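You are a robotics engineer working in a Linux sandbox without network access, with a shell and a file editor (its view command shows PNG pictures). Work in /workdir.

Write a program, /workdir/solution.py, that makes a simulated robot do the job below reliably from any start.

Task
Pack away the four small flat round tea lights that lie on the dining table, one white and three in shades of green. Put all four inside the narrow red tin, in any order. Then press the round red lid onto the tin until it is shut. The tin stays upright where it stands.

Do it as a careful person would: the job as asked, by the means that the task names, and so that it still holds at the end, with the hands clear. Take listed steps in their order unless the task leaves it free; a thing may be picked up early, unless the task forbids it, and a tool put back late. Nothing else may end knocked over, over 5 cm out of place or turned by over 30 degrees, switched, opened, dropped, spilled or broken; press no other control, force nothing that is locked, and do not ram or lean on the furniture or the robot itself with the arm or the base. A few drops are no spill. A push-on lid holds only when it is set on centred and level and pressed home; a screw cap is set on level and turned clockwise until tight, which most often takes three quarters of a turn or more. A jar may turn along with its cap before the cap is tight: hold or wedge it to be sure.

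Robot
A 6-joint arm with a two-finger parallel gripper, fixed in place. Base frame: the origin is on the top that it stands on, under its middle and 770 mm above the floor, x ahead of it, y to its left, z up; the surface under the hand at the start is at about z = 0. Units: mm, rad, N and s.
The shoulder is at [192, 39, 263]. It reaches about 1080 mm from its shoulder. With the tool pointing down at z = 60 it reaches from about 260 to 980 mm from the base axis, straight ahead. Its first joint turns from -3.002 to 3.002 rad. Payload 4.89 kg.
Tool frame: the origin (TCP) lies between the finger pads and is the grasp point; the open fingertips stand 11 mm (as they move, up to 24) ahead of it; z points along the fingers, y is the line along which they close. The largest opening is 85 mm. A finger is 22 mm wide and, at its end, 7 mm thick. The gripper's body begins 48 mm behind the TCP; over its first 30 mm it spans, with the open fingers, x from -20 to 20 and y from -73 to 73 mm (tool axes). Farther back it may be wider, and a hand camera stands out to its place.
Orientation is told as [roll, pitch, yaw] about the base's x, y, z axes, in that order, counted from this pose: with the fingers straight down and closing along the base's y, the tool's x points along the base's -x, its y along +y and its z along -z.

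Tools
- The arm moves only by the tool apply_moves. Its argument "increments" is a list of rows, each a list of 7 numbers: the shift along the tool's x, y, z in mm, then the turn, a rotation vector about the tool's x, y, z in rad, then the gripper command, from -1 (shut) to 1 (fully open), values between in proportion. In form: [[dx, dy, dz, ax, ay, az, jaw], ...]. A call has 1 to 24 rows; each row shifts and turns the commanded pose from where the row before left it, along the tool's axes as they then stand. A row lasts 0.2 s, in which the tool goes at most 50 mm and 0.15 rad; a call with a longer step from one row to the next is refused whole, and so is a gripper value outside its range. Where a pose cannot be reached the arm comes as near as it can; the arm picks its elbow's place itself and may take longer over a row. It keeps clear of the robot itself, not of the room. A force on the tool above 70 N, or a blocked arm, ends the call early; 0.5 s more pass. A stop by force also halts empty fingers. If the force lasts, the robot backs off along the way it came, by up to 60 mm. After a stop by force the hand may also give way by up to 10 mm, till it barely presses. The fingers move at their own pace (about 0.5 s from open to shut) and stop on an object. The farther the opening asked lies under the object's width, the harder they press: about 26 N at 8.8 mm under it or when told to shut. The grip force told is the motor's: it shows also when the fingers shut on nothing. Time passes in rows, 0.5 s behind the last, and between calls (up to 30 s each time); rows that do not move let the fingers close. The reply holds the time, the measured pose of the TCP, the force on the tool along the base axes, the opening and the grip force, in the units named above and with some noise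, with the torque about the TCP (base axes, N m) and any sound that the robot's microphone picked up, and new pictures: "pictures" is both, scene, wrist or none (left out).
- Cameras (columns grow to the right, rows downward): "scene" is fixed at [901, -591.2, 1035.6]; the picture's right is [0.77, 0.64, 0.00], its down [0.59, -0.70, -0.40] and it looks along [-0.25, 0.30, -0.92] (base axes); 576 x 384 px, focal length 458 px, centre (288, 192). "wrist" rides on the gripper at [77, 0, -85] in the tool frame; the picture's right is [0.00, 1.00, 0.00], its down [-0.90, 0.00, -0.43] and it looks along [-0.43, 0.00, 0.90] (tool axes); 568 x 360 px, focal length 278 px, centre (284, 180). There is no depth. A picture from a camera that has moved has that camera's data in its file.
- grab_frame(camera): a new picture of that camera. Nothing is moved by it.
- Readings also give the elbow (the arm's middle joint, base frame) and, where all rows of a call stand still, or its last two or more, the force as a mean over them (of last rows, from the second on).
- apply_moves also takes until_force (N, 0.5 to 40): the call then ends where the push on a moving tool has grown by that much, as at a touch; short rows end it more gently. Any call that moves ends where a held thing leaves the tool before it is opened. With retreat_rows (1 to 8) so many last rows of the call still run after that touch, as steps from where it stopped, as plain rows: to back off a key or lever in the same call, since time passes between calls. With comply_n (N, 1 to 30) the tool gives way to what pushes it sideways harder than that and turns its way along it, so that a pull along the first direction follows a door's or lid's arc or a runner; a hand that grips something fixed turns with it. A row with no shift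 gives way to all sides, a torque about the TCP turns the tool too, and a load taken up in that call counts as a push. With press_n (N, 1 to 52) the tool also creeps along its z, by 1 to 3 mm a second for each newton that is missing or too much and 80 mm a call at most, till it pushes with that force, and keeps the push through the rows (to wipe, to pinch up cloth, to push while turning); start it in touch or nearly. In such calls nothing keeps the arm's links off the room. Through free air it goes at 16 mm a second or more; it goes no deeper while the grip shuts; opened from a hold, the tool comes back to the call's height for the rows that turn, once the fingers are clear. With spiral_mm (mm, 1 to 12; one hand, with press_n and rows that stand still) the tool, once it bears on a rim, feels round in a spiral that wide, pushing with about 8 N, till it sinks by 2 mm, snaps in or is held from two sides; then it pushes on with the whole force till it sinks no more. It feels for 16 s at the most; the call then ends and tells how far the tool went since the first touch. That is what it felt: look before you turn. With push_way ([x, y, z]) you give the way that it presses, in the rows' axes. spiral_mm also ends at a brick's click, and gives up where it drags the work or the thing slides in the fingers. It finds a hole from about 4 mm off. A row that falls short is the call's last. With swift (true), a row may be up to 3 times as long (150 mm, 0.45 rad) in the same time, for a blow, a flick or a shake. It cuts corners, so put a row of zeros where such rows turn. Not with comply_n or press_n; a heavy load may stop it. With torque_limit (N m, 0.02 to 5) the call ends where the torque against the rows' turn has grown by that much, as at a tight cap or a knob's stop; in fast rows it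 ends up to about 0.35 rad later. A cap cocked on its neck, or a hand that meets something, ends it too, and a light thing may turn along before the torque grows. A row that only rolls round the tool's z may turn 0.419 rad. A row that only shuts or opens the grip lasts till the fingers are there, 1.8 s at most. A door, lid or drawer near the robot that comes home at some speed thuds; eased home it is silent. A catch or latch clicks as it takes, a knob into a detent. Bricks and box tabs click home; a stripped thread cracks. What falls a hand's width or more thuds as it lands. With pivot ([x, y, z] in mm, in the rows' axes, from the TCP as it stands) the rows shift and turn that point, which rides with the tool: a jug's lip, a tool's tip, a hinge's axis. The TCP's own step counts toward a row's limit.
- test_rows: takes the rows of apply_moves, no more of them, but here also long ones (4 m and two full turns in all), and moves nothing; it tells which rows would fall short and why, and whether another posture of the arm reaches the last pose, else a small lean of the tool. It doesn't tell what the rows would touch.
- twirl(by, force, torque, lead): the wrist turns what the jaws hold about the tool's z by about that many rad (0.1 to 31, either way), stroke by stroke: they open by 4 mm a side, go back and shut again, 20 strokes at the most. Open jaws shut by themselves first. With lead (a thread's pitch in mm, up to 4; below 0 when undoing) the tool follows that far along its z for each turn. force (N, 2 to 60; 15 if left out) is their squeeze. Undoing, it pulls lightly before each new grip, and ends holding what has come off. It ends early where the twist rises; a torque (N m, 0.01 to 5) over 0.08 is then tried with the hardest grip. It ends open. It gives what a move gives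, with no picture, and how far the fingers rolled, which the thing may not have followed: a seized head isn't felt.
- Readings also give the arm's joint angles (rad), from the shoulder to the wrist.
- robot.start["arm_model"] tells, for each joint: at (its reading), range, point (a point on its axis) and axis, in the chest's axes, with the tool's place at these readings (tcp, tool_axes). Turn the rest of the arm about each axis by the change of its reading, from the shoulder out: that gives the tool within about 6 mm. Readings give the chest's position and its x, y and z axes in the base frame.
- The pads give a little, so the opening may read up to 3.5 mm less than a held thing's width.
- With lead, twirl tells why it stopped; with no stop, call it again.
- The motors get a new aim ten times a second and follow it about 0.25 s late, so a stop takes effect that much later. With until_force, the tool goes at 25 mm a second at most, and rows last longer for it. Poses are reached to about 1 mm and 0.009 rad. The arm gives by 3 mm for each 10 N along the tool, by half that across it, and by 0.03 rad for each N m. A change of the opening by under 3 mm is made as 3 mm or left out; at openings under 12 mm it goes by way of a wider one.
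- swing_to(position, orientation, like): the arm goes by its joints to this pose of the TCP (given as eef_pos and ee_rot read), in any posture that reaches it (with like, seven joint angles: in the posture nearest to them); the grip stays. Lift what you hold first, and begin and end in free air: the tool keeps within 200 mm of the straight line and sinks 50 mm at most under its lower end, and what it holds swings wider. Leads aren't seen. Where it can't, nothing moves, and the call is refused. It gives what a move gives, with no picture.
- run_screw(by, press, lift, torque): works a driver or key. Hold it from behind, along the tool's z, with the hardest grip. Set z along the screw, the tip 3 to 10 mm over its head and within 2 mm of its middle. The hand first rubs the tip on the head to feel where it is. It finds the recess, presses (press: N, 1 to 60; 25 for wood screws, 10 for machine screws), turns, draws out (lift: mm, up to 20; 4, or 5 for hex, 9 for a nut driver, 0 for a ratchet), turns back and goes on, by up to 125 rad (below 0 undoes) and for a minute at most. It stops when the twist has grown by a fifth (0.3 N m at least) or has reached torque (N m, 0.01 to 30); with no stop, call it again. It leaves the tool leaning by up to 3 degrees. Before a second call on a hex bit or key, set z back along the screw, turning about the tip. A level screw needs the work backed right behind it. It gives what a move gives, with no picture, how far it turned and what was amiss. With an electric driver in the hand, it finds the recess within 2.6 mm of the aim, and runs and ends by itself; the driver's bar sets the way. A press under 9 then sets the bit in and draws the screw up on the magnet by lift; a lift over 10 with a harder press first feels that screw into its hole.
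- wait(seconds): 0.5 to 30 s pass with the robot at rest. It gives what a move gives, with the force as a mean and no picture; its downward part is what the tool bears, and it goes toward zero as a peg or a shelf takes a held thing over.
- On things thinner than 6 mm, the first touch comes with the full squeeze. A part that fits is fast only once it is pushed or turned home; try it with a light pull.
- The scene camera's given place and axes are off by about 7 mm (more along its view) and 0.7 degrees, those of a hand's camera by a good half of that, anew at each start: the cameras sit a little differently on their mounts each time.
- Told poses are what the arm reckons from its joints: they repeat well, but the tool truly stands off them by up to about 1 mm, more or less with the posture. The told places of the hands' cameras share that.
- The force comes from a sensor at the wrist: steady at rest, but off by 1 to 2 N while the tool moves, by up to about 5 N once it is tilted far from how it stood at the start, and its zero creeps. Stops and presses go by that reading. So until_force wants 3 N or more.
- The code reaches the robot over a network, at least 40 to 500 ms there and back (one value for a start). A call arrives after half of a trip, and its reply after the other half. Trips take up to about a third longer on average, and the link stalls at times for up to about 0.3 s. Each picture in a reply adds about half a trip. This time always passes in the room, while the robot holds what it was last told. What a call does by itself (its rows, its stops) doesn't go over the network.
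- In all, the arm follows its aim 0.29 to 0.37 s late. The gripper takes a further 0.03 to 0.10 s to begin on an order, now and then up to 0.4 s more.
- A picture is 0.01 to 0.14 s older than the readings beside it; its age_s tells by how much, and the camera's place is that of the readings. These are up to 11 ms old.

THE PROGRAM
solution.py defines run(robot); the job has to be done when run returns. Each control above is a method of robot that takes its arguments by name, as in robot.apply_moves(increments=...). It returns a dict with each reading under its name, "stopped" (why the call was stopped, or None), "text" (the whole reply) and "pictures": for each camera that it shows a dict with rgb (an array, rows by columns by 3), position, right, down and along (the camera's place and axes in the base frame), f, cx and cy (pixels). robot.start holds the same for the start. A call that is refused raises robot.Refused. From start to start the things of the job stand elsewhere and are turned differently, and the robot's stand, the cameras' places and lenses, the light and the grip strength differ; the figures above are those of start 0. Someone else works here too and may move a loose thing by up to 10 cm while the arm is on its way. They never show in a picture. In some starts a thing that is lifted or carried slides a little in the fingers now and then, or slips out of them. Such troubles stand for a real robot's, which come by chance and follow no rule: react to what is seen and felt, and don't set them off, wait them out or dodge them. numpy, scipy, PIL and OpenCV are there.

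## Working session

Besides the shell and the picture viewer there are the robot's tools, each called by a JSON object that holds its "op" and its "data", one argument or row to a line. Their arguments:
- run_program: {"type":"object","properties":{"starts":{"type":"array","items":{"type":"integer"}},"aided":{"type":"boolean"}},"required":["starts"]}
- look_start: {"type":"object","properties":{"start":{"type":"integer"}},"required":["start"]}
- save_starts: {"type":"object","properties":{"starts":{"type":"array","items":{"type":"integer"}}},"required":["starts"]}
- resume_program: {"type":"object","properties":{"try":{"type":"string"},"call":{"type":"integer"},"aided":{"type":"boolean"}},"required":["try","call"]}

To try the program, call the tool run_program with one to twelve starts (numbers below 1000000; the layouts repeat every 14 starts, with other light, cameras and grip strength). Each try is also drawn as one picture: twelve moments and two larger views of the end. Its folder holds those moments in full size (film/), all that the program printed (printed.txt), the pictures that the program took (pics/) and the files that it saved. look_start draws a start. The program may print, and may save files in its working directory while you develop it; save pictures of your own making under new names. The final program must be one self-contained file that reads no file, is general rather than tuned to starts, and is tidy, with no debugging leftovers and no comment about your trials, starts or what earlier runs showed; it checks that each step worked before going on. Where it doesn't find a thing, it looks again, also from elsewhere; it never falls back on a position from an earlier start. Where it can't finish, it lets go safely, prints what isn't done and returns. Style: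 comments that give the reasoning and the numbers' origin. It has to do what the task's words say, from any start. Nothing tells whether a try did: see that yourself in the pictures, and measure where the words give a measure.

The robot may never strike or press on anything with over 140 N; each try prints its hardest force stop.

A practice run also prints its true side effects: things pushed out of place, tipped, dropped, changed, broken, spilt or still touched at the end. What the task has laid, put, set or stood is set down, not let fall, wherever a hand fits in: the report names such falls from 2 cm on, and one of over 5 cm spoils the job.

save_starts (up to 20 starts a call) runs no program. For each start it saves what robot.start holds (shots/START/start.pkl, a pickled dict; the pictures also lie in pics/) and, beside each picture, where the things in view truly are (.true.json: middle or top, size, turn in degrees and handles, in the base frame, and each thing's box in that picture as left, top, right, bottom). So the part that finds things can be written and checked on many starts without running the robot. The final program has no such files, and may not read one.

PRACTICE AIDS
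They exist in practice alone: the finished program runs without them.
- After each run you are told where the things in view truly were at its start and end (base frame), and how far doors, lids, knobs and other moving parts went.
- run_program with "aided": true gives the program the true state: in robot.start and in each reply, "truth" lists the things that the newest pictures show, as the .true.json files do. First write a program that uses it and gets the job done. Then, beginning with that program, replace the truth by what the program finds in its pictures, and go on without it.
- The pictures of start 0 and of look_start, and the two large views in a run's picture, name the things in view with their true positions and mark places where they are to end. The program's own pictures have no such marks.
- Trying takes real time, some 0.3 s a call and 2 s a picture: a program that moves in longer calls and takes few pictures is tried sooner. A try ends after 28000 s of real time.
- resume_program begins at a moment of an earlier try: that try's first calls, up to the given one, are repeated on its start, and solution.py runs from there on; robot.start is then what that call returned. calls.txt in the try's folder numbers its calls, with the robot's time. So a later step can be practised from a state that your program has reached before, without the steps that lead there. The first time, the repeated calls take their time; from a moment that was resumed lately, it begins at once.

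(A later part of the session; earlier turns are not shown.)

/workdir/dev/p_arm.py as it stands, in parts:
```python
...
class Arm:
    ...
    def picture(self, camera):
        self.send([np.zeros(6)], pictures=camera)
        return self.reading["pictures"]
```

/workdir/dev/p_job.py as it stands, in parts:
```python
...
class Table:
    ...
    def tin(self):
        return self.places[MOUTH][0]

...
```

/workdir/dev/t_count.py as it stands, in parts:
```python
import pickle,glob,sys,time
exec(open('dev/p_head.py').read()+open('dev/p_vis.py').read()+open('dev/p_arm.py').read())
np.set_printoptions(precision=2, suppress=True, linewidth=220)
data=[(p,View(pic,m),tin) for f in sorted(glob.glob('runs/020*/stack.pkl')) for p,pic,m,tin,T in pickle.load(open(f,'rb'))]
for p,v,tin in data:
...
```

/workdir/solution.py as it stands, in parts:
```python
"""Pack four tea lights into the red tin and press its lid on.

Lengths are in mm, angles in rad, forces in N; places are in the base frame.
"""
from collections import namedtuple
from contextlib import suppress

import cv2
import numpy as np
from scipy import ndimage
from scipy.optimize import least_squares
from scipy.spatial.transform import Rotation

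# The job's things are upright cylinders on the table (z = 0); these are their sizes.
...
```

```bash
cd /workdir && mkdir -p dev/old && cp dev/p_*.py dev/old/ && cat > dev/p_head.py <<'EOF'
"""Pack four tea lights into the red tin and press its lid on.

Every thing of the job is a round one of known size, so it is found by fitting a circle
to its outline. The plan:
1. Look at the tin's mouth from five sides. That gives the tin's place and the error of
   the wrist camera's mount, which is several times the play of the lid on the rim.
2. For each tea light: look from above, look again just before the grip, carry it into
   the mouth, let go, and count the stack in the tin.
3. Lower the lid over the rim by touch, let go, and press its middle with the shut
   fingers until it snaps.

Lengths are in mm, angles in rad, forces in N; places are in the base frame.
"""
from collections import namedtuple
from contextlib import suppress

import cv2
import numpy as np
from scipy import ndimage
from scipy.optimize import least_squares
from scipy.spatial.transform import Rotation

# Measured sizes of the job's things, all upright cylinders on the table (z = 0).
LIGHT_R, LIGHT_H = 19.0, 14.0
LID_R, LID_H = 38.0, 16.0
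TIN_R, TIN_H, TIN_FLOOR = 34.0, 110.0, 4.0
MOUTH_R = 31.5
SHUT_TOP = 113.0   # the lid's top once it is pressed home
LIGHT_COUNT = 4
BASE_AXIS = np.array([60.0, 0.0])   # where the first joint's axis stands, from the arm's model


def distance(a, b):
    return float(np.linalg.norm(np.subtract(a, b)))


def wrapped(angle):
    return (angle + np.pi) % (2 * np.pi) - np.pi


def ramp(x, low, high):
    return np.clip((x - low) / (high - low), 0.0, 1.0)


def unit_circle(n):
    angles = np.linspace(0, 2 * np.pi, n, endpoint=False)
    return np.stack([np.cos(angles), np.sin(angles)], axis=1)


def at_height(xy, z):
    xy = np.asarray(xy, float)
    return np.concatenate([xy, np.broadcast_to(z, xy.shape[:-1])[..., None]], axis=-1)
EOF
cat > dev/p_vis.py <<'EOF'


# ---------------------------------------------------------------- seeing

# A shape's outline runs along its top, but on the side facing the camera at the height `foot`.
Shape = namedtuple("Shape", "mask radius top foot")
LIGHT = Shape("wax", LIGHT_R, LIGHT_H, LIGHT_H)   # its shiny cup mirrors the wood, so only the top stands out
LID = Shape("red", LID_R, LID_H, 0.0)
MOUTH = Shape("hollow", MOUTH_R, TIN_H, TIN_H)
LID_ON_TIN = Shape("red", LID_R, SHUT_TOP, SHUT_TOP - LID_H)

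# `support` is the share of the circle along which a clear edge shows; `pixels` and `heights` are that edge.
Circle = namedtuple("Circle", "xy support pixels heights")


class Camera:
    """A pinhole camera; `error` (shift and turn, in its own axes) corrects the told mount."""

    def __init__(self, picture, error=np.zeros(6)):
        axes = np.column_stack([picture[k] for k in ("right", "down", "along")])
        self.place = np.asarray(picture["position"], float) + axes @ error[:3]
        self.axes = axes @ Rotation.from_rotvec(error[3:]).as_matrix()
        self.f = picture["f"]
        self.centre = np.array([picture["cx"], picture["cy"]]) - 0.5   # arrays count from a pixel's middle

    def pixels(self, points):
        local = (points - self.place) @ self.axes
        return self.centre + self.f * local[..., :2] / np.maximum(local[..., 2:], 1e-3)

    def on_level(self, pixels, z):
        """Where the pixels' rays meet the level plane at height z (far out, for rays that don't descend)."""
        rays = at_height((pixels - self.centre) / self.f, 1.0) @ self.axes.T
        run = (z - self.place[2]) / np.minimum(rays[..., 2], -0.05)
        return self.place[:2] + rays[..., :2] * run[..., None]


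class View(Camera):
    """A picture with its camera, and a soft mask (0 to 1) for each kind of thing."""

    def __init__(self, picture, error=np.zeros(6)):
        super().__init__(picture, error)
        self.picture = picture
        # The blur takes out the grain; the 4 keeps ratios steady in black parts.
        r, g, b = (cv2.GaussianBlur(picture["rgb"].astype(np.float32), (0, 0), 0.6) + 4).transpose(2, 0, 1)
        # The orange wood fills most of a picture. All masks are ratios to it or between
        # channels, so that exposure and light matter little.
        wood = (b < 0.65 * r) & (g > 0.55 * r)
        level = np.median(r[wood]) if wood.any() else 190.0
        self.masks = {
            # White, green and aluminium hold about as much blue as red, wood half; the fingers are too dark.
            "wax": ramp(b / r, 0.62, 0.92) * ramp(g / level, 0.3, 0.55),
            # In wood, green lies midway between red and blue; in red paint it is as low as blue.
            "red": ramp((r - 2 * g + b) / (r + 0.1 * level), 0.12, 0.42),
            # The tin's inside is dark and without red.
            "hollow": ramp((r - b) / level, 0.4, 0.1) * ramp(g / level, 0.75, 0.55),
            "red light": r / level,
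            "log green": np.log(g),
        }

    def sample(self, mask, points, outside=0.0):
        uv = self.pixels(points).astype(np.float32)
        return cv2.remap(self.masks[mask].astype(np.float32), uv[..., 0], uv[..., 1], cv2.INTER_LINEAR,
                         borderMode=cv2.BORDER_CONSTANT, borderValue=outside)

    def find(self, shape):
        """All circles of this shape in the picture, the best outlined first."""
        # In a top view at the shape's height it is a true disc, 6 cells in radius, wherever it lies.
        # Only the ring from 300 mm (the robot's own foot) to 1250 mm (beyond reach) is of interest.
        rows, columns = self.picture["rgb"].shape[:2]
        corners = self.on_level(np.array([[0, 0], [columns, 0], [0, rows], [columns, rows]]), shape.top)
        low = np.maximum(corners.min(axis=0), BASE_AXIS - 1250)
        high = np.minimum(corners.max(axis=0), BASE_AXIS + 1250)
        grid = np.stack(np.meshgrid(*[np.arange(a, b, shape.radius / 6) for a, b in zip(low, high)]), axis=-1)
        if grid.size == 0:
            return []
        cells = np.hypot(*np.mgrid[-9:10, -9:10])
        disc, ring = cells <= 5, (cells >= 7) & (cells <= 9)
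        top_view = self.sample(shape.mask, at_height(grid, shape.top))
        score = cv2.filter2D(top_view, -1, disc / disc.sum() - ring / ring.sum())
        peaks = (score > 0.4) & (score == ndimage.maximum_filter(score, 7))
        peaks &= np.linalg.norm(grid - BASE_AXIS, axis=-1) > 300
        circles = [self.outline(shape, xy) for xy in grid[peaks]]
        found = []
        for circle in sorted(filter(None, circles), key=lambda c: -c.support):
            if all(distance(circle.xy, other.xy) > shape.radius for other in found):
                found.append(circle)
        return found

    def outline(self, shape, xy, least_fill=0.5):
        """Fit the shape's outline near xy; None where no such outline shows."""
        spokes = unit_circle(72)
        pixel = distance(at_height(xy, shape.top), self.place) / self.f   # a pixel's size at the thing
        slack = max(0.6, 0.6 * pixel)
        radius = shape.radius
        # Seek the edge along spokes in an ever narrower band; the robust loss ignores glints and neighbours.
        for band in (0.4, 0.2, 0.1):
            span = max(band * shape.radius, 2.5 * pixel)
            facing = np.sum(spokes * (self.place[:2] - xy - radius * spokes), axis=1) > 0
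            heights = np.where(facing, shape.foot, shape.top)
            steps = np.arange(radius - span, radius + span, pixel / 4)
            points = at_height(xy + spokes[:, None] * steps[:, None], heights[:, None])
            edge, clear = falling_edges(self.sample(shape.mask, points, np.nan), steps, pixel)
            if clear.sum() < 20:
                return None
            rim, heights = (xy + spokes * edge[:, None])[clear], heights[clear]

            def misfit(p):
                return np.append(np.linalg.norm(rim - p[:2], axis=1) - p[2], 0.3 * (p[2] - shape.radius))

            fit = least_squares(misfit, [*xy, radius], loss="cauchy", f_scale=slack / 2)
            xy, radius = fit.x[:2], fit.x[2]
        # It counts if a third of the circle shows, its size is right within a tenth, and it is filled.
        good = np.abs(fit.fun[:-1]) < max(slack, 0.04 * shape.radius)
        right_size = abs(radius - shape.radius) <= 0.1 * shape.radius + 0.4 * pixel
        inside = at_height(xy + spokes[:, None] * np.linspace(0, 0.75 * radius, 6)[:, None], shape.top)
        if good.sum() < len(spokes) / 3 or not right_size or self.sample(shape.mask, inside).mean() < least_fill:
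            return None
        return Circle(xy, good.sum() / len(spokes), self.pixels(at_height(rim, heights))[good], heights[good])

    def count_stack(self, tin):
        """How many tea lights are stacked in the tin, seen from above.

        Each one lifts the stack's top by 14 mm, which makes it look about 7 % larger. So the
        count is the level at which a circle of the true size best parts a lighter inside from
        a darker outside. The steps are clipped so that a short bright arc can't win.
        """
        play = np.arange(LIGHT_R - MOUTH_R, MOUTH_R - LIGHT_R + 0.1, 0.5)
        middles = tin + np.stack(np.meshgrid(play, play), axis=-1).reshape(-1, 1, 2)
        scores = [0.125]   # for none: the bare wall's shading gives steps of up to 0.1, a tea light's edge 0.15
        for count in range(1, LIGHT_COUNT + 1):
            rings = [middles + (LIGHT_R + side) * unit_circle(60) for side in (-0.5, 0.5)]
            inner, outer = (self.sample("log green", at_height(ring, TIN_FLOOR + count * LIGHT_H)) for ring in rings)
            scores.append(np.clip(inner - outer, -0.5, 0.5).mean(axis=1).max())
        return int(np.argmax(scores))

    def shows_inside_of_lid(self, xy):
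        """An upturned lid has a ring of shade along its wall, 0.6 as bright as its middle; a top is even."""
        radii = np.arange(0.0, 34.0, 2.0)
        spokes = self.sample("red light", at_height(xy + unit_circle(72)[:, None] * radii[:, None], LID_H))
        return np.median(spokes[:, radii >= 20].min(axis=1)) < 0.8 * np.median(spokes[:, radii < 14])


def falling_edges(profiles, steps, pixel):
    """For each profile of a mask: where it falls most steeply, and whether it falls by over a third there."""
    spacing = steps[1] - steps[0]
    in_picture = ~np.isnan(profiles).any(axis=1)
    fall = -ndimage.gaussian_filter1d(np.nan_to_num(profiles), 0.5 * pixel / spacing, axis=1, order=1, mode="nearest")
    near_peak = np.abs(steps - steps[fall.argmax(axis=1), None]) < 1.6 * pixel + spacing
    weight = np.maximum(fall, 0) * near_peak
    drop = weight.sum(axis=1)
    return weight @ steps / np.maximum(drop, 1e-6), in_picture & (drop > 0.35)


def find_stray_light(views, tin):
    """The top of a tea light that shows no clean circle: it leans, stands on edge or lies on the tin's rim.

    It is a wax-coloured spot with nothing like it 28 to 38 mm around, which rules out larger
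    white things. Three views must agree on it, which gives its height and rules out glare.
    """
    cell = 3.0
    grid = tin + cell * np.stack(np.mgrid[-190:191, -190:191], axis=-1)
    from_tin = np.linalg.norm(grid - tin, axis=-1)
    away = cell * np.hypot(*np.mgrid[-13:14, -13:14])
    spot, ring = np.exp(-0.5 * (away / 8) ** 2), (away >= 28) & (away <= 38)
    kernel = spot / spot.sum() - 4 * ring / ring.sum()
    best, stray = 0.45, None   # a tea light on edge scores 0.6, a small white dish under 0.4
    for z in (*np.linspace(LIGHT_H, 2 * LIGHT_R, 4), TIN_H + LIGHT_H):
        scores = [cv2.filter2D(view.sample("wax", at_height(grid, z)), -1, kernel) for view in views]
        possible = from_tin < TIN_R + 10 if z > TIN_H else from_tin > TIN_R + LIGHT_H / 2
        agreed = np.sort(scores, axis=0)[-3] * possible
        if agreed.max() > best:
            best, stray = agreed.max(), at_height(grid[agreed == agreed.max()][0], z)
    return stray
EOF
cat > /tmp/q.py <<'EOF'
import pickle,glob,time
src=open('dev/p_head.py').read()+open('dev/p_vis.py').read().replace("return int(np.argmax(scores))","return np.array(scores)")
exec(src)
np.set_printoptions(precision=3, suppress=True, linewidth=220)
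t=time.time()
S=[(p,View(pic,m).count_stack(tin)) for f in sorted(glob.glob('runs/020*/stack.pkl')) for p,pic,m,tin,T in pickle.load(open(f,'rb'))]
print((time.time()-t)/len(S),' '.join(''.join(str(s.argmax()) for p,s in S if p==k) for k in range(5)), 'max0 %.3f'%max(s[1:].max() for p,s in S if p==0),'min',np.sort([s[1:].max() for p,s in S if p])[:4], 'margin', np.sort([s[p]/np.delete(s,p).max() for p,s in S if p])[:5])
EOF
python3 /tmp/q.py
```

```text
0.08135998047004311 000000000000 111111111111 222222222222 333333333333 44444444444 max0 0.111 min [0.208 0.23  0.236 0.249] margin [1.066 1.124 1.154 1.17  1.176]
```

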